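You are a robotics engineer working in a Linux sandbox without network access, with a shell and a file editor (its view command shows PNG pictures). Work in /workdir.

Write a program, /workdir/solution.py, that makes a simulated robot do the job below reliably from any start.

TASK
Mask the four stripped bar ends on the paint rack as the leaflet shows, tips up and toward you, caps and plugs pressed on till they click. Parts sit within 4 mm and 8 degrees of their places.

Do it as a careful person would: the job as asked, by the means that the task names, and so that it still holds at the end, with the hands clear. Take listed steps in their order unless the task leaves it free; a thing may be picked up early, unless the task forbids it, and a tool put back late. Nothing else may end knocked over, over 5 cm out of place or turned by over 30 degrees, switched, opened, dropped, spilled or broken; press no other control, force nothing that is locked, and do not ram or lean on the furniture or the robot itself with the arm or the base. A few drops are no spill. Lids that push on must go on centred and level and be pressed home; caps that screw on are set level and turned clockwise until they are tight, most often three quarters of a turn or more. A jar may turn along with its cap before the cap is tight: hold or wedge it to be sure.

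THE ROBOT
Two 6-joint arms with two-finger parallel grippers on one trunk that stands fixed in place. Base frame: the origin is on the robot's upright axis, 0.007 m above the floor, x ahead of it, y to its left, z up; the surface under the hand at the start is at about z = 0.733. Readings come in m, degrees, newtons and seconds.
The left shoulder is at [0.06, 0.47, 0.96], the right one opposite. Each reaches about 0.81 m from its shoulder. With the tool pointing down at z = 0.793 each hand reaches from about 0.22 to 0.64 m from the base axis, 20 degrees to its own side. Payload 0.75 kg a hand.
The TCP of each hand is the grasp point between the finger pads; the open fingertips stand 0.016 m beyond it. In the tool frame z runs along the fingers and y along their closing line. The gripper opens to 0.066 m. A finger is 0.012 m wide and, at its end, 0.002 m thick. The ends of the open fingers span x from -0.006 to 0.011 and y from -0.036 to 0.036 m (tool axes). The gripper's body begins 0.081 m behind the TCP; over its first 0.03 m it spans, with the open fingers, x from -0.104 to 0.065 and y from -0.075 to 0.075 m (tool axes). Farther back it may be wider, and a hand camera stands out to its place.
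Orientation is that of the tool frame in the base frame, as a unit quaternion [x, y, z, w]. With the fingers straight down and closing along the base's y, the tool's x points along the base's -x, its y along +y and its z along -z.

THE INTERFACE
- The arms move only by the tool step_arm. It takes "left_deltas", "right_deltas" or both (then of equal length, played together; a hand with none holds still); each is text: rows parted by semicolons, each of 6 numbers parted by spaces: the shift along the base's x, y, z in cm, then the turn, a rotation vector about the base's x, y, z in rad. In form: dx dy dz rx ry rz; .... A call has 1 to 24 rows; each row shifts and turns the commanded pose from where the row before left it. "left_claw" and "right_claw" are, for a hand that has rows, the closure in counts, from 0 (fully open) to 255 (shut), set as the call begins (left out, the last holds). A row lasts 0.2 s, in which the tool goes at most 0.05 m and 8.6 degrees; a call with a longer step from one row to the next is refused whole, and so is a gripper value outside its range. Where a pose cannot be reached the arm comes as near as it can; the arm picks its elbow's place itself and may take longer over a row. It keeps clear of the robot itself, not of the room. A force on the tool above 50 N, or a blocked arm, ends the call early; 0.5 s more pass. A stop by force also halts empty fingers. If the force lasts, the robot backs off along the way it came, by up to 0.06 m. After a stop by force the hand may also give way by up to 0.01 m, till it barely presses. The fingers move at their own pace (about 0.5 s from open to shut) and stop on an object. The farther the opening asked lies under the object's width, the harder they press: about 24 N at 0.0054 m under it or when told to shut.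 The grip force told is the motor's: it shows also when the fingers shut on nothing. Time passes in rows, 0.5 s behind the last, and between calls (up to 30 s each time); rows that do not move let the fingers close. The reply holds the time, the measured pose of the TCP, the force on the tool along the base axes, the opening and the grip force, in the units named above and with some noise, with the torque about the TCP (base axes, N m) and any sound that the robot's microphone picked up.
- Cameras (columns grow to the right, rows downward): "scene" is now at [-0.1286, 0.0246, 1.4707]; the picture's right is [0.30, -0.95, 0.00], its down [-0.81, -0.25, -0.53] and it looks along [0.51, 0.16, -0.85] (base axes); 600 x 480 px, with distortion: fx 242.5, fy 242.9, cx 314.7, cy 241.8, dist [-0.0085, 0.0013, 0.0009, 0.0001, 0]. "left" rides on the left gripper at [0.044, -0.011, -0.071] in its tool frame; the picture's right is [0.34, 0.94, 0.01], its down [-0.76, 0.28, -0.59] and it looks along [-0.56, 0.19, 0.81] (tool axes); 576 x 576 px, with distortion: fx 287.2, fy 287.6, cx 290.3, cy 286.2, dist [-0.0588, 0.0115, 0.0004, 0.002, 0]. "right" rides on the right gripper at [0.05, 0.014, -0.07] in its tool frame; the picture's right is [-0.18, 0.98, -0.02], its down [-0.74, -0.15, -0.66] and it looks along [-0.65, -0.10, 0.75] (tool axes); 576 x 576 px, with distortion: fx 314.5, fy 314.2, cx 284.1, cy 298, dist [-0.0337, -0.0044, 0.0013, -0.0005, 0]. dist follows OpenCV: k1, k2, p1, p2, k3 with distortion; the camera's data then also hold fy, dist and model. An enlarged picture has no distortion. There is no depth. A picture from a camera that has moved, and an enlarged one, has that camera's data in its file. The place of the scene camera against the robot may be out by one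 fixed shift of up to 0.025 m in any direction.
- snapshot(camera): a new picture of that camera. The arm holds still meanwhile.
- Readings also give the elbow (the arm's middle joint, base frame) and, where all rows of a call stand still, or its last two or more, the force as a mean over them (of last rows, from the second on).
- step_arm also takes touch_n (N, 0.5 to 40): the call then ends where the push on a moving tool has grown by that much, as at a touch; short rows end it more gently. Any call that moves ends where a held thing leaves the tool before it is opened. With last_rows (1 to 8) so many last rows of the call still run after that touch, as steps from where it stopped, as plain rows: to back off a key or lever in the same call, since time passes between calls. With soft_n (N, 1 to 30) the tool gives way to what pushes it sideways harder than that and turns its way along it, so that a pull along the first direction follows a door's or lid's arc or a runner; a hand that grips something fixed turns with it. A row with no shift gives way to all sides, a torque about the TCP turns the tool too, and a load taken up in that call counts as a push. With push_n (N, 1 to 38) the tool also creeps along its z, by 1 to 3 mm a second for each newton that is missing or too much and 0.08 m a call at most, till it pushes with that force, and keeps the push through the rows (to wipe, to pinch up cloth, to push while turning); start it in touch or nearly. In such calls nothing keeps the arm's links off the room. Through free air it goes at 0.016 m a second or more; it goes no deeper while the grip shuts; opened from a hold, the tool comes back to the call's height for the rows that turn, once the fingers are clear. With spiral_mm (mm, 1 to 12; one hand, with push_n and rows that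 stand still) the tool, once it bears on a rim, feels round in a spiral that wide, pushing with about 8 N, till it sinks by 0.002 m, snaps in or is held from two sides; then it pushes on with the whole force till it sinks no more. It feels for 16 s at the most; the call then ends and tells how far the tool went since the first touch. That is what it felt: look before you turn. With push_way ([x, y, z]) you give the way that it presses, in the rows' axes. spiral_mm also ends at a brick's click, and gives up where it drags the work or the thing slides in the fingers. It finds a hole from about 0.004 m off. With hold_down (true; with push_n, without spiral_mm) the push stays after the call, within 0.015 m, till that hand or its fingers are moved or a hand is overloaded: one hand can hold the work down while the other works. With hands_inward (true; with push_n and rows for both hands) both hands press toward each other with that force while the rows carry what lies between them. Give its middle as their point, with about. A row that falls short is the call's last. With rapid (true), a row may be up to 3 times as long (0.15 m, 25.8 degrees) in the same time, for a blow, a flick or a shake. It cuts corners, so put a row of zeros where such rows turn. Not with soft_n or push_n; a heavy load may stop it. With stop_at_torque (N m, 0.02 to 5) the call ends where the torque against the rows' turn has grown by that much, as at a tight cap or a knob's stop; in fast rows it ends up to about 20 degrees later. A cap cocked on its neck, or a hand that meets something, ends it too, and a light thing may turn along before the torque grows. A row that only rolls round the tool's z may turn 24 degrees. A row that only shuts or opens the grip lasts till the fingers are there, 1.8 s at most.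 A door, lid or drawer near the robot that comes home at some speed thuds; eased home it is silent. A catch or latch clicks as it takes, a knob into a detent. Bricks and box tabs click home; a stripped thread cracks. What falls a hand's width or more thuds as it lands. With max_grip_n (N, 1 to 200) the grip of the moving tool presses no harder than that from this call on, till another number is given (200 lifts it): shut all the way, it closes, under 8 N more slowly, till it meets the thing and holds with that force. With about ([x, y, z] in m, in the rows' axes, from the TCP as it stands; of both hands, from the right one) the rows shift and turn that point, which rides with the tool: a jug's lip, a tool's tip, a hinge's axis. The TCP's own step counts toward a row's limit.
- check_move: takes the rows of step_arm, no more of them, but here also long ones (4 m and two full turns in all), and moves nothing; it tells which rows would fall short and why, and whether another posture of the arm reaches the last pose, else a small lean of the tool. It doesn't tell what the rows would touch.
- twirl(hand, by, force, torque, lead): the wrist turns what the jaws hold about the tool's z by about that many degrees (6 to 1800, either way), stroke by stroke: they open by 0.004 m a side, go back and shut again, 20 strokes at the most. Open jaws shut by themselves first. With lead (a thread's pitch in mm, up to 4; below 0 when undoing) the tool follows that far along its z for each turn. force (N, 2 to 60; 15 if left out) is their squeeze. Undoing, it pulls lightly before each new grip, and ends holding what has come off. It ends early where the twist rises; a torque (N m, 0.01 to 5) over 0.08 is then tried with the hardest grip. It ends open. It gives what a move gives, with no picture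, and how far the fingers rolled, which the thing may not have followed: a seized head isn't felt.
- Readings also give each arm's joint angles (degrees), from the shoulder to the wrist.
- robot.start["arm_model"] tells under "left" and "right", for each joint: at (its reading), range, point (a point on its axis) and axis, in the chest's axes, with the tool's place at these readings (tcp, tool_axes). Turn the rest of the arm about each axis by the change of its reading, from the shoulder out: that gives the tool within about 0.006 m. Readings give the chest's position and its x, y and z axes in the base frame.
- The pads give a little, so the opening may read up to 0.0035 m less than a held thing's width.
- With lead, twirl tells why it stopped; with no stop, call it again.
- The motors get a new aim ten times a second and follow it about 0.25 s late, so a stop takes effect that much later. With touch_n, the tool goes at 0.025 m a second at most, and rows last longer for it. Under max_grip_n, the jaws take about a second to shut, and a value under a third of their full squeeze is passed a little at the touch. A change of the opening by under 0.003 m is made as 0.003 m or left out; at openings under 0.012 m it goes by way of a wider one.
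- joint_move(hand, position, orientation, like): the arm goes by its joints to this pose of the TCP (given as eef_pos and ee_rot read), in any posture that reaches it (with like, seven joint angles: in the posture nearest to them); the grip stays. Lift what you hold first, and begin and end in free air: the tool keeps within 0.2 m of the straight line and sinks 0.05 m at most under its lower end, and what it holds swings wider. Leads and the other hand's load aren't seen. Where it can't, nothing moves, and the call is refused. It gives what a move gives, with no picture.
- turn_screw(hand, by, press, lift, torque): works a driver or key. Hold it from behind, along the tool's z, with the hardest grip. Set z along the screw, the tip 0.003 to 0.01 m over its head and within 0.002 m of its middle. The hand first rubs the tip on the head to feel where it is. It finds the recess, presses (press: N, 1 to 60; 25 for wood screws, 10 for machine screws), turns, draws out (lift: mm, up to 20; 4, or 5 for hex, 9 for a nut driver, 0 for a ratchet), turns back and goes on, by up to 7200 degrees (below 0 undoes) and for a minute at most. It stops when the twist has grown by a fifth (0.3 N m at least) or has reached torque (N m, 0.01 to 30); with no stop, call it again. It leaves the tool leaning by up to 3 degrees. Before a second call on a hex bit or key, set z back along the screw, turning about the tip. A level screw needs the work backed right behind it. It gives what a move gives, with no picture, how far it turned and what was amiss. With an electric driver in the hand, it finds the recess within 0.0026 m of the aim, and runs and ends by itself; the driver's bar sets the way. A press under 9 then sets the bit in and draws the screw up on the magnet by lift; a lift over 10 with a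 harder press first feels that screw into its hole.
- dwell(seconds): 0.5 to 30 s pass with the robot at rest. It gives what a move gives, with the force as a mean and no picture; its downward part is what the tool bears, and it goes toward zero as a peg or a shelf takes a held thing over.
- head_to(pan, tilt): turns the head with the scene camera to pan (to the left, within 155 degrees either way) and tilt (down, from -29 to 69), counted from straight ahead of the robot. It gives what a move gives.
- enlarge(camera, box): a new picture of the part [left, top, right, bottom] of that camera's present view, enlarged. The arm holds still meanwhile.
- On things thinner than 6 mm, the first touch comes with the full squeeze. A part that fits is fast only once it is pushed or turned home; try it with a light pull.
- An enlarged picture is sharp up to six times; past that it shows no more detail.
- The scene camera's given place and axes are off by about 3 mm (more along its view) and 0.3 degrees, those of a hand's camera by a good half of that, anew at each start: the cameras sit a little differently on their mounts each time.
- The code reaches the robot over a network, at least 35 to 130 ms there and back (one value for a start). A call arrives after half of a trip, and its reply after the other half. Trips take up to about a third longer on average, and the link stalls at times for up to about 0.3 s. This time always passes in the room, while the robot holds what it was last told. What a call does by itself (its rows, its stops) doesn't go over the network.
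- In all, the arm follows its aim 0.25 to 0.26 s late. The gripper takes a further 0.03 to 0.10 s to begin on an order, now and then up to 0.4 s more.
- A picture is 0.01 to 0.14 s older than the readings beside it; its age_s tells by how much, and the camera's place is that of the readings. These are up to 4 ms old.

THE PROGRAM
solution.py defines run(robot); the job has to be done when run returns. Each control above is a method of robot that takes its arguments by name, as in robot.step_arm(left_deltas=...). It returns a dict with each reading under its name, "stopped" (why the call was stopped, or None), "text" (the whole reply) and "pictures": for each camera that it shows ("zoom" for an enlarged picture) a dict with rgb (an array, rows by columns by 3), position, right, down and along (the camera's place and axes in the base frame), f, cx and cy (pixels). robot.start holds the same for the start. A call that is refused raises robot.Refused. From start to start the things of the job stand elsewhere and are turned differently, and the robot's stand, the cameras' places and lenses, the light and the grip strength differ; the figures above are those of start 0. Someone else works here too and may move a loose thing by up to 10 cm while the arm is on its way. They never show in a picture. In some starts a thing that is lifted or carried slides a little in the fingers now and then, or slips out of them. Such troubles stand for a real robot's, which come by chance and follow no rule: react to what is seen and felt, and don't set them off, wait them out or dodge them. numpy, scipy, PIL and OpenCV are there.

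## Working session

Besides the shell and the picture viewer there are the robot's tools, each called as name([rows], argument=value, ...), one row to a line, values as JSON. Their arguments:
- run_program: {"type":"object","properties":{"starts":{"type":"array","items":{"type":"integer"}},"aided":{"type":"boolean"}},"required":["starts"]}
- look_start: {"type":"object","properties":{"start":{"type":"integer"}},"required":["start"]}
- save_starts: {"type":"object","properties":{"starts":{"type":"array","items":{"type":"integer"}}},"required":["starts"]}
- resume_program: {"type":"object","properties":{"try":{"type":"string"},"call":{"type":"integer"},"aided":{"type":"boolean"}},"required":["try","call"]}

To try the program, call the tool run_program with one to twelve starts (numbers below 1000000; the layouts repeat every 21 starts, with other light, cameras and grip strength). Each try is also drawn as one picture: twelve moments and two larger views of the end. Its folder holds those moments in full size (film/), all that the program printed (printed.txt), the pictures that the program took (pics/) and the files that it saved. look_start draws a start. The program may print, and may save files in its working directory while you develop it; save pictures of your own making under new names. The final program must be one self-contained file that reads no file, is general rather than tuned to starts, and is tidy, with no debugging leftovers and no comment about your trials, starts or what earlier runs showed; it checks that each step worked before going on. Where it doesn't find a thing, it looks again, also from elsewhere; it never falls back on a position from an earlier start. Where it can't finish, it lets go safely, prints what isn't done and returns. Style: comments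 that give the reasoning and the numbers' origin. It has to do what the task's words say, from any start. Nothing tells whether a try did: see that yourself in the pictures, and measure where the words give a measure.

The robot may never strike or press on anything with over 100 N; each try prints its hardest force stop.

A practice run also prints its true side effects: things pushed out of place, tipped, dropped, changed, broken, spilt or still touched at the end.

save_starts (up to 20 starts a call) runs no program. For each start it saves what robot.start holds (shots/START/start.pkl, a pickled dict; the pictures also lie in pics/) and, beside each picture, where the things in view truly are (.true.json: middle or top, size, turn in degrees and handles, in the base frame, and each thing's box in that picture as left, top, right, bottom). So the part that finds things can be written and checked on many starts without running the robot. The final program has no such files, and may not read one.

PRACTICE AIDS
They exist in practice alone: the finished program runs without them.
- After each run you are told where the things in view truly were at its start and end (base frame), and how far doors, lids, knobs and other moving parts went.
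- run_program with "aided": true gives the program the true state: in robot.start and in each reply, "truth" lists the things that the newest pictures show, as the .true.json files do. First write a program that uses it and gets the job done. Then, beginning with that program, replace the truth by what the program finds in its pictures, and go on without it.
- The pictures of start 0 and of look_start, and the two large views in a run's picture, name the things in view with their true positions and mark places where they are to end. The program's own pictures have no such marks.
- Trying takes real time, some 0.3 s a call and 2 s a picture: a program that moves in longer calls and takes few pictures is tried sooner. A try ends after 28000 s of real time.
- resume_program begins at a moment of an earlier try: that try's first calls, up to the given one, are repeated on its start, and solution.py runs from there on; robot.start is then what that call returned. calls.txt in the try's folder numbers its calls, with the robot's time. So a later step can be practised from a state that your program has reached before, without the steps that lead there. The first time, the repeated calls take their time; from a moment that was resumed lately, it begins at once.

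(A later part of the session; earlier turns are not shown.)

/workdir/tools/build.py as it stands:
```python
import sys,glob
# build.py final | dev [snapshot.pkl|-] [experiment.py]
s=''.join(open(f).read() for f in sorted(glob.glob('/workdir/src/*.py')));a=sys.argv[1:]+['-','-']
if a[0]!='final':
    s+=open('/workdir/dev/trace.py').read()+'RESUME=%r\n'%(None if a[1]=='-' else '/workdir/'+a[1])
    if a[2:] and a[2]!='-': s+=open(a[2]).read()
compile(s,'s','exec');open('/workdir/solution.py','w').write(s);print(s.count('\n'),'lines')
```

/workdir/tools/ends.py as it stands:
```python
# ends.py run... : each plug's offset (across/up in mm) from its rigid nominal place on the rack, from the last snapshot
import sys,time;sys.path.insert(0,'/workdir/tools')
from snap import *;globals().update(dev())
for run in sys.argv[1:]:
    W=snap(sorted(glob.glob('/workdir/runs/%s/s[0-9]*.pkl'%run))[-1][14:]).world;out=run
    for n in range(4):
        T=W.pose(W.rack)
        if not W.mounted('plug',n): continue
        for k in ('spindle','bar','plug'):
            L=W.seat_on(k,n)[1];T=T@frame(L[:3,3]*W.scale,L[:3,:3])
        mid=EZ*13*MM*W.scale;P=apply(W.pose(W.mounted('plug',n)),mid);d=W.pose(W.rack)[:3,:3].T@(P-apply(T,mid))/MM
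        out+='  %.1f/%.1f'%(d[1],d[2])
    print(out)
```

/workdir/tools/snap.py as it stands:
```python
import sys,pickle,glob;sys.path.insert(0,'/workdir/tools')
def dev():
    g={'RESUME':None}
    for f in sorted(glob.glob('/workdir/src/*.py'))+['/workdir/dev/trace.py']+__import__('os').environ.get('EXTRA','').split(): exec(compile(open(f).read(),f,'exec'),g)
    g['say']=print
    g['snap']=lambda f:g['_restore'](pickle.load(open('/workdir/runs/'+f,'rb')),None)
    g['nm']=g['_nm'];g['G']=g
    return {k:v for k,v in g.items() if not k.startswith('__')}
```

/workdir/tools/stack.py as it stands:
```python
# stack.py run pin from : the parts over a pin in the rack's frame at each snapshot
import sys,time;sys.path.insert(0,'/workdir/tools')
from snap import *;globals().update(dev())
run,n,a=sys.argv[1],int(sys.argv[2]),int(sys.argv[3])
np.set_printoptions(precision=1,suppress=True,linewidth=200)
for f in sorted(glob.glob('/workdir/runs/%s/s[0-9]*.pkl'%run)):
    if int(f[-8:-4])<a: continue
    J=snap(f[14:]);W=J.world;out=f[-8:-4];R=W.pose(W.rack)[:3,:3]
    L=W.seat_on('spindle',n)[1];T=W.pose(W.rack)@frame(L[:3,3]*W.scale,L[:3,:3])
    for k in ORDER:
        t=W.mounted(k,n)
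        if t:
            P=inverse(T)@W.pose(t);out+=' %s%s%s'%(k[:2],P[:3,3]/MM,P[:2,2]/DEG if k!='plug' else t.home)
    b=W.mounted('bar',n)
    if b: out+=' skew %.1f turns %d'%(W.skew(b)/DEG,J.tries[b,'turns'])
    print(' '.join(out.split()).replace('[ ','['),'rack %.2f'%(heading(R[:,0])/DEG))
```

run_program(starts=[1012,1013,1014,1015,1016,1017,1018,1019,1020,1021,1022,1023])

```text
start 1012: the program ran to its end; ended at 1392 s after 841 calls; force stops 0; side effects: none; picture: runs/050_start1012/film.png
truly, at the start (base frame, m): wooden spindle middle [0.466, 0.162, 0.776], turned -73.0 degrees; masking collar middle [0.412, -0.039, 0.746], turned -91.0 degrees; stripped bar end middle [0.576, 0.122, 0.762], turned 152.0 degrees; wooden spindle middle [0.402, 0.171, 0.776], turned 76.0 degrees; masking collar middle [0.48, -0.042, 0.746], turned -133.0 degrees; stripped bar end middle [0.563, 0.028, 0.762], turned 155.0 degrees; wooden spindle middle [0.427, -0.416, 0.776], turned -24.0 degrees; masking collar middle [0.438, -0.229, 0.746], turned 1.0 degrees; stripped bar end middle [0.492, -0.294, 0.762], turned 180.0 degrees; wooden spindle middle [0.426, -0.184, 0.776], turned 21.0 degrees; masking collar middle [0.407, -0.142, 0.746], turned -55.0 degrees; stripped bar end middle [0.472, -0.375, 0.762], turned 166.0 degrees; masking cap middle [0.472, -0.118, 0.749], turned 96.0 degrees; masking plug middle [0.354, 0.044, 0.759], turned 128.0 degrees; masking cap middle [0.314, -0.299, 0.749], turned 33.0 degrees; masking plug middle [0.338, 0.002, 0.759], turned -89.0 degrees
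truly, at the end (base frame, m): wooden spindle middle [0.588, -0.114, 0.794], turned -117.0 degrees; masking collar middle [0.588, -0.114, 0.793], turned -137.0 degrees; stripped bar end middle [0.546, -0.106, 0.817], turned 169.0 degrees; wooden spindle middle [0.599, -0.055, 0.794], turned 82.0 degrees; masking collar middle [0.599, -0.055, 0.793], turned -174.0 degrees; stripped bar end middle [0.557, -0.047, 0.817], turned 169.0 degrees; wooden spindle middle [0.566, -0.233, 0.794], turned -6.0 degrees; masking collar middle [0.566, -0.234, 0.793], turned -9.0 degrees; stripped bar end middle [0.535, -0.166, 0.817], turned 170.0 degrees; wooden spindle middle [0.577, -0.174, 0.794], turned 28.0 degrees; masking collar middle [0.577, -0.174, 0.793], turned -84.0 degrees; stripped bar end middle [0.523, -0.225, 0.817], turned 170.0 degrees; masking cap middle [0.576, -0.174, 0.829], turned 55.0 degrees; masking plug middle [0.452, -0.212, 0.832], turned -118.0 degrees; masking cap middle [0.587, -0.114, 0.829], turned 101.0 degrees; masking plug middle [0.474, -0.092, 0.832], turned 33.0 degrees
All four bar ends are masked.

start 1013: the program ran to its end; ended at 1340 s after 843 calls; force stops 0; side effects: none; picture: runs/050_start1013/film.png
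truly, at the start (base frame, m): wooden spindle middle [0.329, 0.268, 0.777], turned -139.0 degrees; masking collar middle [0.468, 0.184, 0.747], turned 175.0 degrees; stripped bar end middle [0.559, 0.353, 0.762], turned 179.0 degrees; wooden spindle middle [0.397, 0.426, 0.777], turned 120.0 degrees; masking collar middle [0.541, 0.051, 0.747], turned 153.0 degrees; stripped bar end middle [0.556, 0.28, 0.762], turned 168.0 degrees; wooden spindle middle [0.466, 0.139, 0.777], turned -157.0 degrees; masking collar middle [0.365, -0.127, 0.747], turned -124.0 degrees; stripped bar end middle [0.584, -0.076, 0.762], turned 180.0 degrees; wooden spindle middle [0.454, -0.087, 0.777], turned 42.0 degrees; masking collar middle [0.411, 0.236, 0.747], turned -170.0 degrees; stripped bar end middle [0.427, 0.064, 0.762], turned -90.0 degrees; masking cap middle [0.511, 0.22, 0.75], turned -131.0 degrees; masking plug middle [0.659, -0.126, 0.76], turned -87.0 degrees; masking cap middle [0.566, -0.019, 0.75], turned -41.0 degrees; masking plug middle [0.618, -0.139, 0.76], turned 4.0 degrees
truly, at the end (base frame, m): wooden spindle middle [0.62, 0.151, 0.794], turned -40.0 degrees; masking collar middle [0.616, 0.209, 0.792], turned -137.0 degrees; stripped bar end middle [0.575, 0.206, 0.815], turned -176.0 degrees; wooden spindle middle [0.616, 0.209, 0.794], turned 51.0 degrees; stripped bar end middle [0.579, 0.148, 0.815], turned -176.0 degrees; wooden spindle middle [0.628, 0.035, 0.794], turned -134.0 degrees; masking collar middle [0.625, 0.093, 0.793], turned -112.0 degrees; stripped bar end middle [0.587, 0.032, 0.815], turned -176.0 degrees; wooden spindle middle [0.624, 0.093, 0.794], turned 62.0 degrees; masking collar middle [0.628, 0.035, 0.792], turned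 -179.0 degrees; stripped bar end middle [0.583, 0.09, 0.815], turned -175.0 degrees; masking cap middle [0.623, 0.093, 0.827], turned -111.0 degrees; masking plug middle [0.508, 0.143, 0.829], turned -157.0 degrees; masking cap middle [0.628, 0.035, 0.827], turned -69.0 degrees; masking plug middle [0.512, 0.085, 0.829], turned -26.0 degrees; masking cap middle [0.619, 0.151, 0.827], turned -146.0 degrees
Setback: the right arm was stopped in row 7 (right hand): the held thing left the tool; the commanded pose is now the measured one
All four bar ends are masked.

start 1014: the program ran to its end; ended at 1374 s after 881 calls; force stops 0; side effects: none; picture: runs/050_start1014/film.png
truly, at the start (base frame, m): wooden spindle middle [0.336, 0.1, 0.78], turned 65.0 degrees; masking collar middle [0.517, -0.122, 0.747], turned -109.0 degrees; stripped bar end middle [0.551, 0.15, 0.765], turned 174.0 degrees; wooden spindle middle [0.423, 0.136, 0.78], turned 173.0 degrees; masking collar middle [0.322, -0.222, 0.747], turned 147.0 degrees; stripped bar end middle [0.573, 0.087, 0.765], turned -177.0 degrees; wooden spindle middle [0.394, -0.189, 0.78], turned 169.0 degrees; masking collar middle [0.321, -0.323, 0.747], turned -79.0 degrees; stripped bar end middle [0.53, -0.26, 0.765], turned 158.0 degrees; wooden spindle middle [0.518, -0.446, 0.78], turned -28.0 degrees; masking collar middle [0.471, -0.057, 0.747], turned -151.0 degrees; stripped bar end middle [0.53, -0.362, 0.765], turned -174.0 degrees; masking cap middle [0.394, 0.033, 0.751], turned 132.0 degrees; masking plug middle [0.297, -0.012, 0.762], turned -94.0 degrees; masking cap middle [0.477, -0.184, 0.751], turned 14.0 degrees; masking plug middle [0.295, -0.06, 0.762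], turned -157.0 degrees
truly, at the end (base frame, m): wooden spindle middle [0.594, -0.064, 0.799], turned 34.0 degrees; stripped bar end middle [0.548, -0.061, 0.823], turned 177.0 degrees; wooden spindle middle [0.598, 0.0, 0.799], turned 171.0 degrees; stripped bar end middle [0.552, 0.003, 0.823], turned 176.0 degrees; wooden spindle middle [0.587, -0.193, 0.799], turned 158.0 degrees; stripped bar end middle [0.545, -0.126, 0.823], turned 177.0 degrees; masking collar middle [0.598, 0.0, 0.798], turned 160.0 degrees; stripped bar end middle [0.541, -0.191, 0.823], turned 177.0 degrees; masking cap middle [0.59, -0.129, 0.836], turned 110.0 degrees; masking plug middle [0.474, 0.008, 0.84], turned 32.0 degrees; masking cap middle [0.593, -0.064, 0.836], turned 57.0 degrees; masking plug middle [0.471, -0.057, 0.84], turned -55.0 degrees; masking cap middle [0.597, 0.0, 0.836], turned -155.0 degrees; masking plug middle [0.467, -0.122, 0.84], turned -29.0 degrees; masking cap middle [0.586, -0.193, 0.836], turned 73.0 degrees; masking plug middle [0.463, -0.187, 0.84], turned 126.0 degrees
All four bar ends are masked.

start 1015: the program ran to its end; ended at 1334 s after 840 calls; force stops 0; side effects: none; picture: runs/050_start1015/film.png
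truly, at the start (base frame, m): wooden spindle middle [0.446, 0.133, 0.769], turned 172.0 degrees; masking collar middle [0.394, -0.039, 0.738], turned -133.0 degrees; stripped bar end middle [0.314, -0.099, 0.754], turned 98.0 degrees; wooden spindle middle [0.652, 0.055, 0.769], turned 56.0 degrees; masking collar middle [0.337, 0.265, 0.738], turned -100.0 degrees; stripped bar end middle [0.557, 0.158, 0.754], turned -175.0 degrees; wooden spindle middle [0.536, 0.111, 0.769], turned -53.0 degrees; masking collar middle [0.415, -0.191, 0.738], turned 60.0 degrees; stripped bar end middle [0.557, -0.19, 0.754], turned 176.0 degrees; wooden spindle middle [0.502, -0.325, 0.769], turned 131.0 degrees; masking collar middle [0.459, -0.092, 0.738], turned 178.0 degrees; stripped bar end middle [0.54, -0.247, 0.754], turned 179.0 degrees; masking cap middle [0.477, 0.015, 0.741], turned -145.0 degrees; masking plug middle [0.494, 0.221, 0.752], turned -68.0 degrees; masking cap middle [0.369, 0.186, 0.741], turned -124.0 degrees; masking plug middle [0.54, 0.219, 0.752], turned 116.0 degrees
truly, at the end (base frame, m): wooden spindle middle [0.593, -0.048, 0.787], turned 129.0 degrees; masking collar middle [0.594, -0.048, 0.786], turned -63.0 degrees; stripped bar end middle [0.552, 0.014, 0.81], turned 178.0 degrees; masking collar middle [0.598, 0.075, 0.786], turned -134.0 degrees; stripped bar end middle [0.554, 0.076, 0.81], turned 178.0 degrees; wooden spindle middle [0.597, 0.075, 0.787], turned -78.0 degrees; stripped bar end middle [0.55, -0.047, 0.81], turned 178.0 degrees; masking collar middle [0.592, -0.11, 0.786], turned -161.0 degrees; stripped bar end middle [0.548, -0.108, 0.81], turned 178.0 degrees; masking cap middle [0.593, -0.048, 0.823],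 turned 165.0 degrees; masking plug middle [0.475, -0.044, 0.826], turned -25.0 degrees; masking cap middle [0.595, 0.013, 0.823], turned -107.0 degrees; masking plug middle [0.477, 0.017, 0.826], turned -49.0 degrees; masking cap middle [0.597, 0.075, 0.823], turned -49.0 degrees; masking plug middle [0.479, 0.078, 0.826], turned -16.0 degrees; masking cap middle [0.591, -0.11, 0.823], turned 111.0 degrees
All four bar ends are masked.

start 1016: the program ran to its end; ended at 1553 s after 961 calls; force stops 0; side effects: none; picture: runs/050_start1016/film.png
truly, at the start (base frame, m): wooden spindle middle [0.374, -0.019, 0.773], turned 139.0 degrees; masking collar middle [0.63, -0.054, 0.74], turned -25.0 degrees; stripped bar end middle [0.532, 0.158, 0.757], turned 8.0 degrees; wooden spindle middle [0.373, 0.061, 0.773], turned 153.0 degrees; masking collar middle [0.354, 0.105, 0.74], turned -103.0 degrees; stripped bar end middle [0.287, -0.067, 0.757], turned -87.0 degrees; wooden spindle middle [0.465, -0.15, 0.773], turned -60.0 degrees; masking collar middle [0.506, -0.347, 0.74], turned -12.0 degrees; stripped bar end middle [0.543, -0.211, 0.757], turned 177.0 degrees; wooden spindle middle [0.404, -0.33, 0.773], turned 93.0 degrees; masking collar middle [0.484, 0.074, 0.74], turned -145.0 degrees; stripped bar end middle [0.529, -0.275, 0.757], turned -167.0 degrees; masking cap middle [0.306, 0.128, 0.744], turned -16.0 degrees; masking plug middle [0.461, 0.224, 0.755], turned 164.0 degrees; masking cap middle [0.321, 0.234, 0.744], turned -166.0 degrees; masking plug middle [0.508, 0.221, 0.755], turned 110.0 degrees
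truly, at the end (base frame, m): wooden spindle middle [0.573, 0.013, 0.791], turned 131.0 degrees; masking collar middle [0.575, -0.051, 0.79], turned 84.0 degrees; stripped bar end middle [0.526, 0.075, 0.815], turned -179.0 degrees; wooden spindle middle [0.572, 0.076, 0.791], turned 148.0 degrees; masking collar middle [0.573, 0.012, 0.79], turned 0.0 degrees; stripped bar end middle [0.528, 0.012, 0.815], turned -180.0 degrees; wooden spindle middle [0.574, -0.051, 0.791], turned -86.0 degrees; stripped bar end middle [0.529, -0.052, 0.815], turned -178.0 degrees; masking collar middle [0.572, 0.077, 0.79], turned -151.0 degrees; stripped bar end middle [0.531, -0.115, 0.815], turned -178.0 degrees; masking cap middle [0.573, -0.051, 0.828], turned -43.0 degrees; masking plug middle [0.454, -0.117, 0.83], turned 162.0 degrees; masking cap middle [0.572, 0.013, 0.828], turned 152.0 degrees; masking plug middle [0.45, 0.074, 0.831], turned -46.0 degrees; masking cap middle [0.571, 0.076, 0.828], turned -50.0 degrees; masking plug middle [0.451, 0.012, 0.831], turned -125.0 degrees
Setback: the fingers missed the collar
Setback: the right arm was stopped in row 5 (right hand): the held thing left the tool; the commanded pose is now the measured one
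Setback: the collar doesn't show on its seat
Setback: a pose is out of the left arm's reach
All four bar ends are masked.

start 1017: the program ran to its end; ended at 1140 s after 723 calls; force stops 0; side effects: none; picture: runs/050_start1017/film.png
truly, at the start (base frame, m): wooden spindle middle [0.422, 0.294, 0.776], turned 132.0 degrees; masking collar middle [0.702, 0.25, 0.745], turned -99.0 degrees; stripped bar end middle [0.56, 0.276, 0.761], turned 157.0 degrees; wooden spindle middle [0.43, 0.131, 0.776], turned 147.0 degrees; masking collar middle [0.518, 0.077, 0.745], turned -67.0 degrees; stripped bar end middle [0.49, -0.151, 0.761], turned 171.0 degrees; wooden spindle middle [0.504, -0.096, 0.776], turned 162.0 degrees; masking collar middle [0.453, 0.042, 0.745], turned 162.0 degrees; stripped bar end middle [0.328, 0.184, 0.761], turned -90.0 degrees; wooden spindle middle [0.365, -0.01, 0.776], turned -173.0 degrees; masking collar middle [0.277, -0.008, 0.745], turned -15.0 degrees; stripped bar end middle [0.512, -0.215, 0.761], turned 169.0 degrees; masking cap middle [0.422, -0.036, 0.748], turned 180.0 degrees; masking plug middle [0.616, 0.15, 0.758], turned 72.0 degrees; masking cap middle [0.633, 0.045, 0.748], turned 21.0 degrees; masking plug middle [0.575, 0.17, 0.758], turned -72.0 degrees
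truly, at the end (base frame, m): wooden spindle middle [0.579, 0.039, 0.793], turned 38.0 degrees; masking collar middle [0.579, 0.039, 0.792], turned -101.0 degrees; stripped bar end middle [0.547, 0.107, 0.816], turned 170.0 degrees; wooden spindle middle [0.589, 0.099, 0.794], turned -166.0 degrees; masking collar middle [0.59, 0.099, 0.792], turned -43.0 degrees; stripped bar end middle [0.517, -0.074, 0.815], turned 171.0 degrees; wooden spindle middle [0.569, -0.021, 0.794], turned 139.0 degrees; masking collar middle [0.569, -0.02, 0.792], turned 117.0 degrees; stripped bar end middle [0.537, 0.047, 0.816], turned 171.0 degrees; wooden spindle middle [0.56, -0.081, 0.793], turned 164.0 degrees; masking collar middle [0.56, -0.081, 0.793], turned -69.0 degrees; stripped bar end middle [0.527, -0.013, 0.816], turned 170.0 degrees; masking cap middle [0.558, -0.081, 0.828], turned -144.0 degrees; masking plug middle [0.464, 0.059, 0.831], turned 105.0 degrees; masking cap middle [0.588, 0.099, 0.828], turned 56.0 degrees; masking plug middle [0.474, 0.119, 0.831], turned -52.0 degrees
All four bar ends are masked.

start 1018: the program ran to its end; ended at 1328 s after 870 calls; force stops 0; side effects: none; picture: runs/050_start1018/film.png
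truly, at the start (base frame, m): wooden spindle middle [0.412, 0.151, 0.782], turned -177.0 degrees; masking collar middle [0.443, 0.037, 0.751], turned 112.0 degrees; stripped bar end middle [0.532, 0.147, 0.767], turned 9.0 degrees; wooden spindle middle [0.401, 0.25, 0.782], turned 162.0 degrees; masking collar middle [0.529, 0.076, 0.751], turned 114.0 degrees; stripped bar end middle [0.351, -0.048, 0.767], turned 75.0 degrees; wooden spindle middle [0.453, -0.325, 0.782], turned -164.0 degrees; masking collar middle [0.404, -0.042, 0.751], turned 0.0 degrees; stripped bar end middle [0.555, -0.198, 0.767], turned 178.0 degrees; wooden spindle middle [0.402, -0.183, 0.782], turned -59.0 degrees; masking collar middle [0.565, -0.064, 0.751], turned 80.0 degrees; stripped bar end middle [0.557, -0.291, 0.767], turned 173.0 degrees; masking cap middle [0.487, -0.045, 0.755], turned 33.0 degrees; masking plug middle [0.638, 0.23, 0.765], turned 173.0 degrees; masking cap middle [0.504, 0.266, 0.755], turned 40.0 degrees; masking plug middle [0.594, 0.224, 0.765], turned 77.0 degrees
truly, at the end (base frame, m): wooden spindle middle [0.614, 0.003, 0.799], turned 152.0 degrees; masking collar middle [0.616, -0.116, 0.798], turned 77.0 degrees; stripped bar end middle [0.571, 0.002, 0.821], turned -179.0 degrees; wooden spindle middle [0.612, 0.063, 0.799], turned 76.0 degrees; masking collar middle [0.612, 0.062, 0.798], turned 93.0 degrees; stripped bar end middle [0.57, 0.062, 0.821], turned -179.0 degrees; wooden spindle middle [0.615, -0.056, 0.799], turned -46.0 degrees; masking collar middle [0.614, 0.003, 0.798], turned 3.0 degrees; stripped bar end middle [0.573, -0.058, 0.821], turned -178.0 degrees; wooden spindle middle [0.616, -0.116, 0.799], turned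 -25.0 degrees; masking collar middle [0.615, -0.057, 0.798], turned 110.0 degrees; stripped bar end middle [0.574, -0.117, 0.821], turned -178.0 degrees; masking cap middle [0.613, 0.003, 0.833], turned -40.0 degrees; masking plug middle [0.502, -0.119, 0.836], turned -96.0 degrees; masking cap middle [0.611, 0.063, 0.833], turned -99.0 degrees; masking plug middle [0.501, -0.06, 0.836], turned 94.0 degrees
Setback: the left arm was stopped in row 10 (left hand): the held thing left the tool; the commanded pose is now the measured one
Setback: the cap isn't where it was
All four bar ends are masked.

start 1019: the program ran to its end; ended at 1324 s after 824 calls; force stops 0; side effects: none; picture: runs/050_start1019/film.png
truly, at the start (base frame, m): wooden spindle middle [0.385, 0.057, 0.783], turned -126.0 degrees; masking collar middle [0.474, -0.265, 0.753], turned -121.0 degrees; stripped bar end middle [0.366, -0.192, 0.769], turned 105.0 degrees; wooden spindle middle [0.321, 0.078, 0.783], turned -34.0 degrees; masking collar middle [0.443, -0.131, 0.753], turned -145.0 degrees; stripped bar end middle [0.522, 0.092, 0.769], turned -176.0 degrees; wooden spindle middle [0.559, -0.167, 0.783], turned -77.0 degrees; masking collar middle [0.43, -0.008, 0.753], turned 125.0 degrees; stripped bar end middle [0.587, -0.259, 0.769], turned 175.0 degrees; wooden spindle middle [0.515, -0.086, 0.783], turned -155.0 degrees; masking collar middle [0.491, 0.005, 0.753], turned 18.0 degrees; stripped bar end middle [0.601, -0.328, 0.769], turned -178.0 degrees; masking cap middle [0.375, 0.161, 0.756], turned 8.0 degrees; masking plug middle [0.474, 0.146, 0.766], turned -164.0 degrees; masking cap middle [0.303, 0.229, 0.756], turned 167.0 degrees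; masking plug middle [0.515, 0.159, 0.766], turned -54.0 degrees
truly, at the end (base frame, m): wooden spindle middle [0.605, -0.043, 0.8], turned -175.0 degrees; masking collar middle [0.595, 0.015, 0.799], turned -114.0 degrees; stripped bar end middle [0.564, -0.05, 0.821], turned -170.0 degrees; wooden spindle middle [0.595, 0.015, 0.8], turned 27.0 degrees; masking collar middle [0.604, -0.043, 0.798], turned 140.0 degrees; stripped bar end middle [0.554, 0.008, 0.821], turned -171.0 degrees; wooden spindle middle [0.624, -0.157, 0.8], turned -81.0 degrees; masking collar middle [0.614, -0.099, 0.798], turned 80.0 degrees; stripped bar end middle [0.574, -0.107, 0.821], turned -170.0 degrees; wooden spindle middle [0.614, -0.1, 0.8], turned 177.0 degrees; masking collar middle [0.624, -0.157, 0.798], turned -19.0 degrees; stripped bar end middle [0.583, -0.164, 0.82], turned -170.0 degrees; masking cap middle [0.604, -0.043, 0.833], turned -14.0 degrees; masking plug middle [0.514, -0.176, 0.833], turned -36.0 degrees; masking cap middle [0.594, 0.014, 0.833], turned 51.0 degrees; masking plug middle [0.485, -0.004, 0.835], turned -1.0 degrees
Setback: the bar doesn't show on its seat
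All four bar ends are masked.

start 1020: the program ran to its end; ended at 1318 s after 848 calls; force stops 0; side effects: none; picture: runs/050_start1020/film.png
truly, at the start (base frame, m): wooden spindle middle [0.378, -0.105, 0.777], turned -45.0 degrees; masking collar middle [0.429, 0.146, 0.744], turned 171.0 degrees; stripped bar end middle [0.56, 0.16, 0.762], turned 168.0 degrees; wooden spindle middle [0.51, -0.133, 0.777], turned 168.0 degrees; masking collar middle [0.442, -0.014, 0.744], turned 80.0 degrees; stripped bar end middle [0.558, 0.084, 0.762], turned -179.0 degrees; wooden spindle middle [0.465, -0.159, 0.777], turned -57.0 degrees; masking collar middle [0.362, 0.094, 0.744], turned 122.0 degrees; stripped bar end middle [0.523, -0.262, 0.762], turned 163.0 degrees; wooden spindle middle [0.325, -0.327, 0.777], turned 155.0 degrees; masking collar middle [0.414, 0.052, 0.744], turned -25.0 degrees; stripped bar end middle [0.306, -0.033, 0.762], turned -102.0 degrees; masking cap middle [0.445, 0.198, 0.748], turned -111.0 degrees; masking plug middle [0.546, -0.368, 0.759], turned 28.0 degrees; masking cap middle [0.534, -0.011, 0.748], turned 138.0 degrees; masking plug middle [0.501, -0.349, 0.759], turned 148.0 degrees
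truly, at the end (base frame, m): wooden spindle middle [0.598, -0.013, 0.797], turned -80.0 degrees; masking collar middle [0.598, -0.013, 0.795], turned 154.0 degrees; stripped bar end middle [0.542, -0.07, 0.821], turned 171.0 degrees; wooden spindle middle [0.576, -0.142, 0.797], turned 163.0 degrees; masking collar middle [0.565, -0.206, 0.795], turned 64.0 degrees; stripped bar end middle [0.552, -0.005, 0.821], turned 170.0 degrees; wooden spindle middle [0.587, -0.077, 0.797], turned -85.0 degrees; masking collar middle [0.587, -0.077, 0.795], turned 92.0 degrees; stripped bar end middle [0.531, -0.134, 0.821], turned 170.0 degrees; masking collar middle [0.576, -0.142, 0.795], turned -50.0 degrees; stripped bar end middle [0.52, -0.198, 0.821], turned 171.0 degrees; masking cap middle [0.597, -0.013, 0.834], turned -142.0 degrees; masking plug middle [0.442, -0.185, 0.837], turned 144.0 degrees; masking cap middle [0.587, -0.077, 0.834], turned 140.0 degrees; masking plug middle [0.474, 0.007, 0.837], turned 113.0 degrees; masking cap middle [0.575, -0.142, 0.834], turned -142.0 degrees
Setback: a pose is out of the left arm's reach
All four bar ends are masked.

start 1021: the program ran to its end; ended at 1197 s after 760 calls; force stops 0; side effects: none; picture: runs/050_start1021/film.png
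truly, at the start (base frame, m): wooden spindle middle [0.46, 0.052, 0.777], turned 9.0 degrees; masking collar middle [0.521, -0.183, 0.745], turned 163.0 degrees; stripped bar end middle [0.551, 0.182, 0.762], turned -166.0 degrees; wooden spindle middle [0.585, 0.262, 0.777], turned -110.0 degrees; masking collar middle [0.482, -0.063, 0.745], turned 8.0 degrees; stripped bar end middle [0.562, 0.099, 0.762], turned 175.0 degrees; wooden spindle middle [0.412, -0.261, 0.777], turned -128.0 degrees; masking collar middle [0.425, -0.36, 0.745], turned -158.0 degrees; stripped bar end middle [0.58, -0.226, 0.762], turned -177.0 degrees; wooden spindle middle [0.358, -0.308, 0.777], turned -143.0 degrees; masking collar middle [0.531, -0.025, 0.745], turned 149.0 degrees; stripped bar end middle [0.326, -0.126, 0.762], turned -95.0 degrees; masking cap middle [0.444, 0.243, 0.749], turned 56.0 degrees; masking plug middle [0.654, -0.287, 0.759], turned 109.0 degrees; masking cap middle [0.355, 0.086, 0.749], turned -125.0 degrees; masking plug middle [0.608, -0.292, 0.759], turned -98.0 degrees
truly, at the end (base frame, m): wooden spindle middle [0.616, -0.089, 0.795], turned -42.0 degrees; stripped bar end middle [0.57, -0.028, 0.818], turned -179.0 degrees; wooden spindle middle [0.614, 0.035, 0.795], turned 171.0 degrees; stripped bar end middle [0.569, 0.035, 0.818], turned -179.0 degrees; stripped bar end middle [0.573, -0.153, 0.818], turned -179.0 degrees; masking collar middle [0.618, -0.152, 0.794], turned 140.0 degrees; stripped bar end middle [0.572, -0.091, 0.818], turned -179.0 degrees; masking cap middle [0.613, 0.035, 0.831], turned -46.0 degrees; masking plug middle [0.498, -0.155, 0.834], turned 91.0 degrees; masking cap middle [0.615, -0.09, 0.831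], turned -166.0 degrees; masking plug middle [0.495, -0.029, 0.833], turned 73.0 degrees; masking cap middle [0.614, -0.027, 0.831], turned 93.0 degrees; masking plug middle [0.496, -0.092, 0.834], turned 28.0 degrees; masking cap middle [0.617, -0.152, 0.831], turned -52.0 degrees; masking plug middle [0.494, 0.034, 0.834], turned -114.0 degrees; middle drill bush middle [0.333, 0.467, 0.762], turned -89.0 degrees
All four bar ends are masked.

start 1022: the program ran to its end; ended at 1268 s after 789 calls; force stops 0; side effects: none; picture: runs/050_start1022/film.png
truly, at the start (base frame, m): wooden spindle middle [0.289, 0.323, 0.772], turned -142.0 degrees; masking collar middle [0.417, -0.128, 0.741], turned 62.0 degrees; stripped bar end middle [0.506, 0.365, 0.757], turned -169.0 degrees; wooden spindle middle [0.376, 0.201, 0.772], turned -48.0 degrees; masking collar middle [0.479, 0.113, 0.741], turned -99.0 degrees; stripped bar end middle [0.528, 0.287, 0.757], turned 175.0 degrees; wooden spindle middle [0.376, 0.323, 0.772], turned -159.0 degrees; masking collar middle [0.433, 0.192, 0.741], turned -146.0 degrees; stripped bar end middle [0.334, 0.05, 0.757], turned -81.0 degrees; wooden spindle middle [0.42, -0.244, 0.772], turned -25.0 degrees; masking collar middle [0.534, -0.017, 0.741], turned -25.0 degrees; stripped bar end middle [0.623, -0.146, 0.757], turned -176.0 degrees; masking cap middle [0.476, 0.216, 0.745], turned -153.0 degrees; masking plug middle [0.66, -0.083, 0.755], turned 31.0 degrees; masking cap middle [0.474, 0.065, 0.745], turned -101.0 degrees; masking plug middle [0.615, -0.088, 0.755], turned -104.0 degrees
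truly, at the end (base frame, m): wooden spindle middle [0.612, 0.075, 0.79], turned 117.0 degrees; masking collar middle [0.625, 0.016, 0.789], turned 68.0 degrees; stripped bar end middle [0.57, 0.067, 0.813], turned -169.0 degrees; wooden spindle middle [0.588, 0.195, 0.79], turned -62.0 degrees; masking collar middle [0.6, 0.135, 0.789], turned -69.0 degrees; stripped bar end middle [0.557, 0.127, 0.812], turned -168.0 degrees; wooden spindle middle [0.6, 0.135, 0.79], turned 146.0 degrees; masking collar middle [0.588, 0.195, 0.789], turned -164.0 degrees; stripped bar end middle [0.545, 0.186, 0.813], turned -169.0 degrees; wooden spindle middle [0.625, 0.016, 0.79], turned -11.0 degrees; masking collar middle [0.613, 0.075, 0.789], turned -18.0 degrees; stripped bar end middle [0.582, 0.007, 0.813], turned -168.0 degrees; masking cap middle [0.587, 0.195, 0.825], turned -124.0 degrees; masking plug middle [0.473, 0.172, 0.828], turned -86.0 degrees; masking cap middle [0.612, 0.075, 0.825], turned -61.0 degrees; masking plug middle [0.498, 0.052, 0.828], turned -120.0 degrees
All four bar ends are masked.

start 1023: the program ran to its end; ended at 1245 s after 832 calls; force stops 1, the hardest at 50 N; side effects: none; picture: runs/050_start1023/film.png
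truly, at the start (base frame, m): wooden spindle middle [0.342, 0.248, 0.773], turned 53.0 degrees; masking collar middle [0.408, 0.066, 0.743], turned -173.0 degrees; stripped bar end middle [0.489, 0.233, 0.759], turned 171.0 degrees; wooden spindle middle [0.389, 0.159, 0.773], turned -169.0 degrees; masking collar middle [0.274, 0.294, 0.743], turned -83.0 degrees; stripped bar end middle [0.492, 0.16, 0.759], turned -155.0 degrees; wooden spindle middle [0.467, -0.011, 0.773], turned 79.0 degrees; masking collar middle [0.303, -0.283, 0.743], turned -169.0 degrees; stripped bar end middle [0.557, -0.184, 0.759], turned -168.0 degrees; wooden spindle middle [0.627, -0.328, 0.773], turned 18.0 degrees; masking collar middle [0.459, -0.082, 0.743], turned 68.0 degrees; stripped bar end middle [0.567, -0.242, 0.759], turned -168.0 degrees; masking cap middle [0.371, 0.117, 0.747], turned 30.0 degrees; masking plug middle [0.325, -0.047, 0.757], turned 166.0 degrees; masking cap middle [0.309, 0.12, 0.747], turned 69.0 degrees; masking plug middle [0.335, -0.088, 0.757], turned 110.0 degrees
truly, at the end (base frame, m): wooden spindle middle [0.565, 0.031, 0.79], turned 5.0 degrees; masking collar middle [0.579, -0.083, 0.789], turned 155.0 degrees; stripped bar end middle [0.518, 0.084, 0.811], turned -174.0 degrees; wooden spindle middle [0.559, 0.089, 0.79], turned -127.0 degrees; masking collar middle [0.559, 0.089, 0.789], turned -162.0 degrees; stripped bar end middle [0.525, 0.027, 0.811], turned -174.0 degrees; wooden spindle middle [0.572, -0.026, 0.79], turned 82.0 degrees; masking collar middle [0.573, -0.026, 0.789], turned -71.0 degrees; stripped bar end middle [0.532, -0.031, 0.811], turned -173.0 degrees; wooden spindle middle [0.579, -0.083, 0.79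], turned 17.0 degrees; masking collar middle [0.565, 0.031, 0.789], turned 65.0 degrees; stripped bar end middle [0.539, -0.088, 0.811], turned -172.0 degrees; masking cap middle [0.558, 0.089, 0.823], turned 4.0 degrees; masking plug middle [0.448, 0.076, 0.826], turned 67.0 degrees; masking cap middle [0.579, -0.083, 0.823], turned 40.0 degrees; masking plug middle [0.462, -0.039, 0.826], turned -110.0 degrees
All four bar ends are masked.
```

```bash
cd /workdir; python tools/build.py final; export OMP_NUM_THREADS=1; timeout 300 python -u tools/ends.py $(cd runs; ls -d 050_*); for r in runs/050_*; do echo $r squares $(grep -c "square bar" $r/say.txt); done | tr '\n' ' '; echo; for r in 1016 1019 1020 1023; do grep -n "MISHAP\|!! .*force" runs/050_start$r/say.txt | sed 's/  */ /g' | cut -c1-160; done
```

```text
2784 lines
050_start1012  -0.3/-3.4  -0.0/-3.8  0.6/-3.3  0.5/-3.3
050_start1013  0.6/-2.3  0.7/-4.1  0.2/-3.4  -0.6/-3.4
050_start1014  -0.6/-2.8  -0.4/-3.2  -0.7/-3.6  0.2/-3.6
050_start1015  0.2/-3.5  0.4/-3.1  -0.1/-3.3  0.1/-3.2
050_start1016  -0.8/-3.4  -0.8/-3.3  1.1/-3.7  0.2/-3.4
050_start1017  0.2/-6.0  0.7/-3.9  0.3/-3.6  0.2/-3.9
050_start1018  -0.5/-4.2  -0.7/-3.6  -0.3/-3.8  -0.4/-3.6
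050_start1019  -0.3/-5.5  -0.4/-3.6  -0.6/-4.0  -0.3/-3.9
050_start1020  0.3/-3.9  -0.1/-3.7  -0.2/-3.6  -1.0/-4.2
050_start1021  -0.5/-3.5  -0.8/-3.3  -0.2/-4.4  0.4/-3.3
050_start1022  -0.4/-3.3  -0.4/-3.4  0.4/-5.9  0.2/-3.2
050_start1023  -0.4/-4.1  0.5/-3.0  0.4/-3.6  0.7/-3.4
runs/050_start1012 squares 4 runs/050_start1013 squares 4 runs/050_start1014 squares 3 runs/050_start1015 squares 2 runs/050_start1016 squares 2 runs/050_start1017 squares 2 runs/050_start1018 squares 3 runs/050_start1019 squares 5 runs/050_start1020 squares 3 runs/050_start1021 squares 2 runs/050_start1022 squares 3 runs/050_start1023 squares 4 
34: 46 101.7 MISHAP the fingers missed the collar
254: 245 426.6 MISHAP the collar doesn't show in the hand
256: 246 428.8 MISHAP the right arm was stopped in row 5 (right hand): the held thing left the tool; the commanded pose is now the measured one
328: 333 557.9 MISHAP the collar doesn't show on its seat
559: 545 915.5 MISHAP a pose is out of the left arm's reach
396: 363 586.9 MISHAP the bar doesn't show on its seat
477: 427 671.8 MISHAP a pose is out of the left arm's reach
481: 477 719.0 !! stopped in row 3 (right hand): the force on the tool passed its limit at 50 N (the readings are from after the stop); the commanded pose is no
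```

```bash
cd /workdir; export OMP_NUM_THREADS=1; cat tools/plugs.py | head -30; for r in runs/049_* runs/050_*; do grep -n "pop" $r/say.txt | sed "s/  */ /g;s|^|${r#runs/} |" | cut -c1-120; done
```

```text
# plug insertions: the slides before pops, and the outcome by the first step's sideways error
import re,glob,sys,numpy as np
R=[]
for f in sorted(sum((glob.glob('/workdir/runs/%s_start*/say.txt'%a) for a in sys.argv[1:]),[])):
    for blk in open(f).read().split('PLAN')[1:]:
        m=re.search(r' mount (\w+) plug\d carry\(\w+ ([\d.]+) pitch (-?\d+)',blk)
        if not m or ' slide ' not in blk: continue
        post=blk[m.end():].split(' inspect ')[0].split('free_hands')[0]
        ev=[re.sub(r"!! None \['heard: (\w+)'\]",lambda k:k[1].upper(),' '.join(l.split()[2:])) for l in post.split('\n') if re.search(' slide | bear_on |heard',l)]
        first=[e for e in ev if e.startswith('slide')][0];st=[(float(a),float(b)) for a,b in re.findall(r'(-?[\d.]+)/([\d.]+)',first)]
        if not st: continue
        R.append((st[0][1],max(b for a,b in st),'POP' in ev,post.count(' settle ')>2))
        if 'POP' in ev or R[-1][3]: print(f[14:26],m[1][0],m[3],' | '.join(e[:62] for e in ev).replace('slide ','').replace('bear_on','B')[:210])
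e=np.array(R,float);print(len(e))
for c in(0,1): print([('<%g'%b,int(((e[:,c]>=a)&(e[:,c]<b)).sum()),*e[(e[:,c]>=a)&(e[:,c]<b),2:].sum(0).astype(int).tolist()) for a,b in((0,1),(1,1.5),(1.5,2),(2,2.5),(2.5,3),(3,4),(4,20))])
049_start1001 823: 727 1117.7 !! None ['heard: snap, pop']
049_start1003 789: 713 1090.6 !! None ['heard: snap, pop']
049_start1008 707: 602 921.0 !! None ['heard: pop']
049_start1011 742: 674 1033.5 !! None ['heard: pop']
049_start1011 783: 728 1104.5 !! None ['heard: pop']
050_start1019 693: 618 983.8 !! None ['heard: pop']
050_start1021 662: 617 976.0 !! None ['heard: pop']
050_start1022 751: 616 988.7 !! None ['heard: pop']
050_start1022 793: 661 1057.1 !! None ['heard: pop']
```

```bash
cd /workdir; export OMP_NUM_THREADS=1; timeout 100 python tools/plugs.py 049 050; s(){ sed -n $2p runs/$1/say.txt | grep -v " see \| sight \| held " | sed 's/  */ /g' | cut -c1-150; echo; }; s 049_start1001 818,826; s 050_start1019 688,712; s 050_start1022 746,760;  s 050_start1022 789,800; for n in 0; do timeout 300 python -u tools/stack.py 050_start1017 $n 400; done
```

```text
049_start100 r 8 14.2/5.7 10.8/5.8* 10.6/6.6* | 9.6/0.9 6.0/1.3 | 0.5/0.6 | SNAP | B -1.7/1.5:7N -2.0/3.6:15N -2.5/4.8:21N -3.3/7.0:28N -4.
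049_start100 r 32 9.5/0.5 6.3/0.6 | 0.2/0.5 | POP | SNAP | SNAP | B -2.0/0.6:-2N -2.2/1.2:5N -2.8/2.4:6N -3.9/3.4:20N -3.0
049_start101 r 8 8.7/0.7 6.6/2.8 | -0.9/3.9 | POP | SNAP | B -0.4/4.9:10N -1.7/3.4:14N -2.0/2.7:18N -0.9/2.5:10N
049_start101 r 8 9.7/5.5 10.0/4.0 9.5/3.7* | 10.3/2.1 8.0/1.6 7.9/1.7 1.7/5.7* | | SNAP | B -0.5/6.8:11N -1.4/6.2:17N -2.2/3.9:21N -3.3/3.3:14N -1
050_start101 r 56 POP | SNAP | 10.4/2.0 7.6/1.3 7.1/1.4 | 2.7/1.5 1.9/0.9 | SNAP | B -1.1/2.3:-5N -1.9/2.2:-3N -2.4/2.0:9N -3.8/3.3:17N -3.
050_start102 r 8 8.2/3.6 7.2/2.8 | -0.1/4.2 | POP | !! None ['heard: snap, snap'] | B -2.0/2.7:-3N -2.6/4.0:9N -3.0/4.8:16N -4.4/3.2:21N -3.
050_start102 r 24 9.1/0.6 7.8/1.0 6.1/1.1 | 1.4/0.9 | B -2.4/2.9:4N -3.2/4.5:18N -4.2/9.5:26N -3.5/8.6:11N | 9.4/1.6 6.8/0.7 | 0.5/2.2 | POP | SNAP | B -0.8/2.2:9N -1.9/3.3:18N -2.4/4.5:23N -1.4/3.5:1N
96
[('<1', 38, 3, 1), ('<1.5', 23, 0, 0), ('<2', 12, 0, 0), ('<2.5', 9, 1, 0), ('<3', 5, 0, 0), ('<4', 7, 1, 0), ('<20', 2, 0, 2)]
[('<1', 6, 1, 0), ('<1.5', 25, 1, 1), ('<2', 23, 0, 0), ('<2.5', 14, 1, 0), ('<3', 9, 1, 0), ('<4', 13, 1, 0), ('<20', 6, 0, 2)]
 721 1111.2 settle 1 [-0.2 0.2 0.7] [ 0.4 0.1 -0.1] q [ 65. 61. 69. 70. -59. -46.]
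 723 1113.6 slide 9.5/0.8 7.3/1.1
 724 1114.8 slide 0.2/1.2
 727 1117.7 !! None ['heard: snap, pop']
 728 1118.9 !! None ['heard: snap']
 728 1118.9 bear_on -1.4/0.8:-3N -2.7/2.4:6N -3.5/3.2:14N -3.4/3.2:-7N
 729 1120.1 grip 31.8 F [ 5.2 9.8 -2.2] w 31.3/0.0

 616 981.4 settle 2 [-0.1 0.3 -0.7] [-0.3 0.2 -0.2] q [ 32. 42. 65. 2. 76. -158.]
 618 983.8 !! None ['heard: pop']
 619 985.0 !! None ['heard: snap']
 619 985.0 slide 10.4/2.0 7.6/1.3 7.1/1.4
 621 987.5 slide 2.7/1.5 1.9/0.9
 625 991.5 !! None ['heard: snap']
 626 992.7 bear_on -1.1/2.3:-5N -1.9/2.2:-3N -2.4/2.0:9N -3.8/3.3:17N -3.5/1.8:-6N
 627 993.9 grip 30.7 F [ 2.9 1.6 -0.1] w 30.4/0.0
 628 995.9 line [ 0.4887 -0.1904 0.8693] [-0.5 -1.6 -1.3] [-0.3 0.4 0.1] F [19.2 11.5 -2.3] w 30.4/0.0
 629 995.9 inspect plug3 proud -0.1 home True owed 0 skew [1.0]
 629 995.9 PLAN (plug1,carry(left 3.2 pitch 40 from [0.563 0.166 0.753] to [ 0.38 -0.07 0.748]),None) cpu 5.4
 629 995.9 pick left plug1 carry(left 3.2 pitch 40 from [0.563 0.166 0.753] to [ 0.38 -0.07 0.748])
 631 1008.5 travel right [ 0.3 -0.45 1.058] [0.4 0.8 3.4] [-0.2 0.2 0.3] q [ 5. -22. 112. -0. 90. 5.] cpu 0.1
 633 1015.4 travel left [0.56 0.164 0.829] [-2.4 -1. -2.7] [-0.1 0.4 0.2] q [ -44. 55. 54. 42. 73. -100.] cpu 0.1
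 635 1018.3 line [0.5599 0.1634 0.7851] [ 0.1 -1.7 -0.4] [-0.3 0.3 -0.5] F [-17.9 15.3 5.2] w 30.4/0.1
 636 1019.5 settle 1 [-0.3 -0.3 -0.5] [-0.3 -0. -0.1] q [ -44. 60. 54. 43. 69. -104.]

 611 983.0 settle 2 [-0.2 -0.1 0.6] [ 0.3 -0.3 0.6] q [ 67. 65. 55. 80. -50. -65.]
 613 985.4 slide 9.4/1.6 6.8/0.7
 614 986.7 slide 0.5/2.2
 616 988.7 !! None ['heard: pop']
 617 989.8 !! None ['heard: snap']
 618 991.0 bear_on -0.8/2.2:9N -1.9/3.3:18N -2.4/4.5:23N -1.4/3.5:1N
 619 992.2 grip 31.8 F [ 3.3 8.2 -0.3] w 32.3/0.1
 620 994.2 line [0.4591 0.0928 0.8632] [ 0.2 -0.4 -3. ] [-0.4 0.2 -0.1] F [ 9.9 22.1 -11. ] w 32.3/0.0
 621 994.2 inspect plug2 proud 0.6 home True owed 1 skew [2.3]

 658 1053.2 settle 2 [-0.9 -0.1 -0.2] [-0.4 0.4 0.3] q [-55. 41. 83. 54. 52. 79.]
 659 1054.5 grip 13.8 F [ 3.2 -4.7 1.3] w 20.2/32.8
 660 1056.1 line [0.4785 0.0983 0.8406] [-0.7 -0.6 0.3] [-0.2 0. 0.3] F [-9.1 12.3 2.7] w 20.2/32.7
 660 1056.1 slide 
 661 1057.1 !! None ['heard: pop']
 663 1059.2 !! None ['heard: snap, snap']
 664 1060.4 bear_on -0.7/4.2:7N -1.2/4.1:8N -2.5/2.9:14N -2.1/4.0:2N
 665 1061.7 grip 31.8 F [-1.6 3. -2.8] w 31.5/0.0
 666 1063.7 line [0.4567 0.0967 0.8597] [ 0.6 1.1 -0.4] [ 0.2 0.1 -0.1] F [ 10.2 -13.9 -6.3] w 31.5/0.1

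0412 sp[0.4 0.1 -0.2][-1.2 0.1] co[-0.2 0.3 29.7][-1.5 -1.4] ba[-0.6 0.3 38.8][-2.8 -0.3] skew 0.5 turns 0 rack -9.32
0451 sp[0.4 0.1 -0.2][-1.2 0.1] co[-0.2 0.3 29.7][-1.5 -1.4] ba[-0.6 0.3 38.9][-2.8 -0.3] skew 0.5 turns 0 rack -9.33
0487 sp[-0. 0. -0.5][-1.2 -0.2] co[-0.6 0. 30. ][-0. 0.9] ba[-0.3 0.2 38.7][-1.6 0.2] ca[-1.4 -0.1 62.6][-1.4 -0.3] skew 0.4 turns 0 rack -9.33
0530 sp[-0. 0.2 -0.6][-1.2 -0.2] co[-0.6 0.1 29.9][-0. 0.7] ba[-0.3 0.3 38.6][-1.6 0.1] ca[-1.4 -0. 62.4][-1.4 -0.5] skew 0.4 turns 0 rack -9.33
0572 sp[0.3 0.1 -0.8][-1.1 -0.1] co[-0.6 -0. 29.5][-0.9 1.8] ba[0.2 0.3 38.6][-2.1 -0.4] ca[-0.9 0.2 61.8][-1.1 -0.8] skew 0.4 turns 0 rack -9.33
0596 sp[0.3 0.1 -0.8][-1.1 -0.1] co[-0.6 -0. 29.5][-0.9 1.8] ba[0.2 0.3 38.6][-2.1 -0.4] ca[-0.9 0.2 61.8][-1.1 -0.8] skew 0.4 turns 0 rack -9.34
0624 sp[0.3 0.2 -0.7][-1.2 -0.1] co[-0.7 0. 29.5][-0.9 1.7] ba[0. 0.3 38.8][-2.2 -0.5] ca[-1. 0.2 61.8][-1.1 -0.8] skew 0.3 turns 0 rack -9.34
0649 sp[1.1 0.1 -0.5][-2.4 0.3] co[-0.6 0.1 29.7][-2.2 2.2] ba[-0.1 0.7 39.2][-3.9 0.2] ca[-1.6 0.5 62. ][-2.4 -0.4] pl[-107.2 3. 62.6]True skew -1.6 turns 0 rack -9.34
0723 sp[2.1 -1.3 -0.5][-3.4 1.4] co[-0.5 -0.5 29.2][-6.6 7.6] ba[0.7 0.1 39.3][-4.4 0.1] ca[-1.3 -0.1 62.1][-3.7 -0.2] pl[-107. 0.2 62.3]True skew -0.1 turns 0 rack -9.34
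```

```bash
cd /workdir; tools/log.sh 050_start1017 634 650 150 | grep -v " see \| held "; grep -il pop runs/050_start1017/calls.txt; sed -n 640,650p runs/050_start1017/calls.txt | cut -c1-200; sed -n '/^# Sizes\|^PIN\|^SPINDLE\|^TRAVEL\|^CAP\|^RING\|^BEND\|^TIP_\|^STEM\|^WIDTH/p' src/b_shape.py src/a_base.py | cut -c1-170
```

```text
 634 1013.4 sight plug1 q 0.81 #11/69 [0.3 0.3 -0.5] [-0.2 0.2 -0.]
 634 1013.4 sight bar3 q 0.80 #5/10 [0. -0.8 1.2] [0.1 0.8 0.1]
 635 1015.5 line [0.4167 -0.0584 0.8502] [0.7 0.6 0.3] [0.1 0.4 0.3] F [-9.5 20.4 2.8] w 20.2/32.9
 635 1015.5 settle 0 [0.7 0.6 0.3] [0.1 0.4 0.3] q [-66. 51. 60. 48. 52. 92.]
 636 1015.5 sight plug1 q 0.86 #11/69 [-0.2 0.1 0.2] [-0. 0.1 0.]
 636 1015.5 sight bar3 q 0.77 #5/10 [-0.1 -0.7 1.7] [-0.1 0.9 0.3]
 638 1018.1 settle 2 [-0. -0.1 -0.6] [-0.3 -0. -0.5] q [-66. 52. 60. 49. 51. 91.]
 640 1020.5 slide 9.8/3.2 5.9/5.1
 641 1021.7 slide 0.7/5.7
 645 1025.7 !! None ['heard: snap']
 646 1026.8 bear_on -1.9/4.5:-3N -2.2/4.1:17N -3.0/5.7:24N -4.7/5.6:29N -3.4/3.8:2N
 647 1027.8 grip 31.8 F [3.7 -5.1 2.4] w 32.4/0.1
 648 1029.8 line [0.4133 -0.0547 0.8609] [-2. 2.2 -3.5] [0.9 0.2 0.1] F [9.6 -20.2 -5.9] w 32.4/0.1
 649 1029.8 sight plug1 q 0.91 #8/18 [1.3 -3.3 -0.4] [1.6 0.7 -0.7]
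 649 1029.8 sight plug1 q 0.91 #2/73 [-0.1 -0. 0.] [-0.1 0.2 -6.2]
 649 1029.8 inspect plug1 proud 0.7 home True owed 0 skew [-1.6]
 649 1029.8 PLAN (plug0,carry(left 1.5 pitch 32 from [0.618 0.15 0.744] to [0.477 0.055 0.823]),2) cpu 0.2
 649 1029.8 pick left plug0 carry(left 1.5 pitch 32 from [0.618 0.15 0.744] to [0.477 0.055 0.823])
640 1020.5 s step_arm
641 1021.7 s step_arm
642 1022.7 s step_arm
643 1023.7 s step_arm
644 1024.7 s step_arm
645 1025.7 s step_arm
646 1026.8 s step_arm
647 1027.8 s step_arm
648 1029.8 s step_arm
649 1029.9 s enlarge
650 1035.9 s step_arm
PIN_PITCH, PIN_HEIGHT = 60.8, 26.3
CAP_HEIGHT, CAP_DEPTH, PLUG_HEIGHT, STEM, PLUG_PITCH = 15.7, 8.3, 26.4, 10.7, 45.1
TIP_AXIS = np.array([np.cos(BEND), 0, np.sin(BEND)])
TRAVEL = {"spindle": PIN_HEIGHT - 1.5, "collar": SPINDLE_HEIGHT - SHOULDER, "cap": CAP_DEPTH, "plug": STEM,
CAP_BORE = Shape(1.5).circles((11.3, 0))
```

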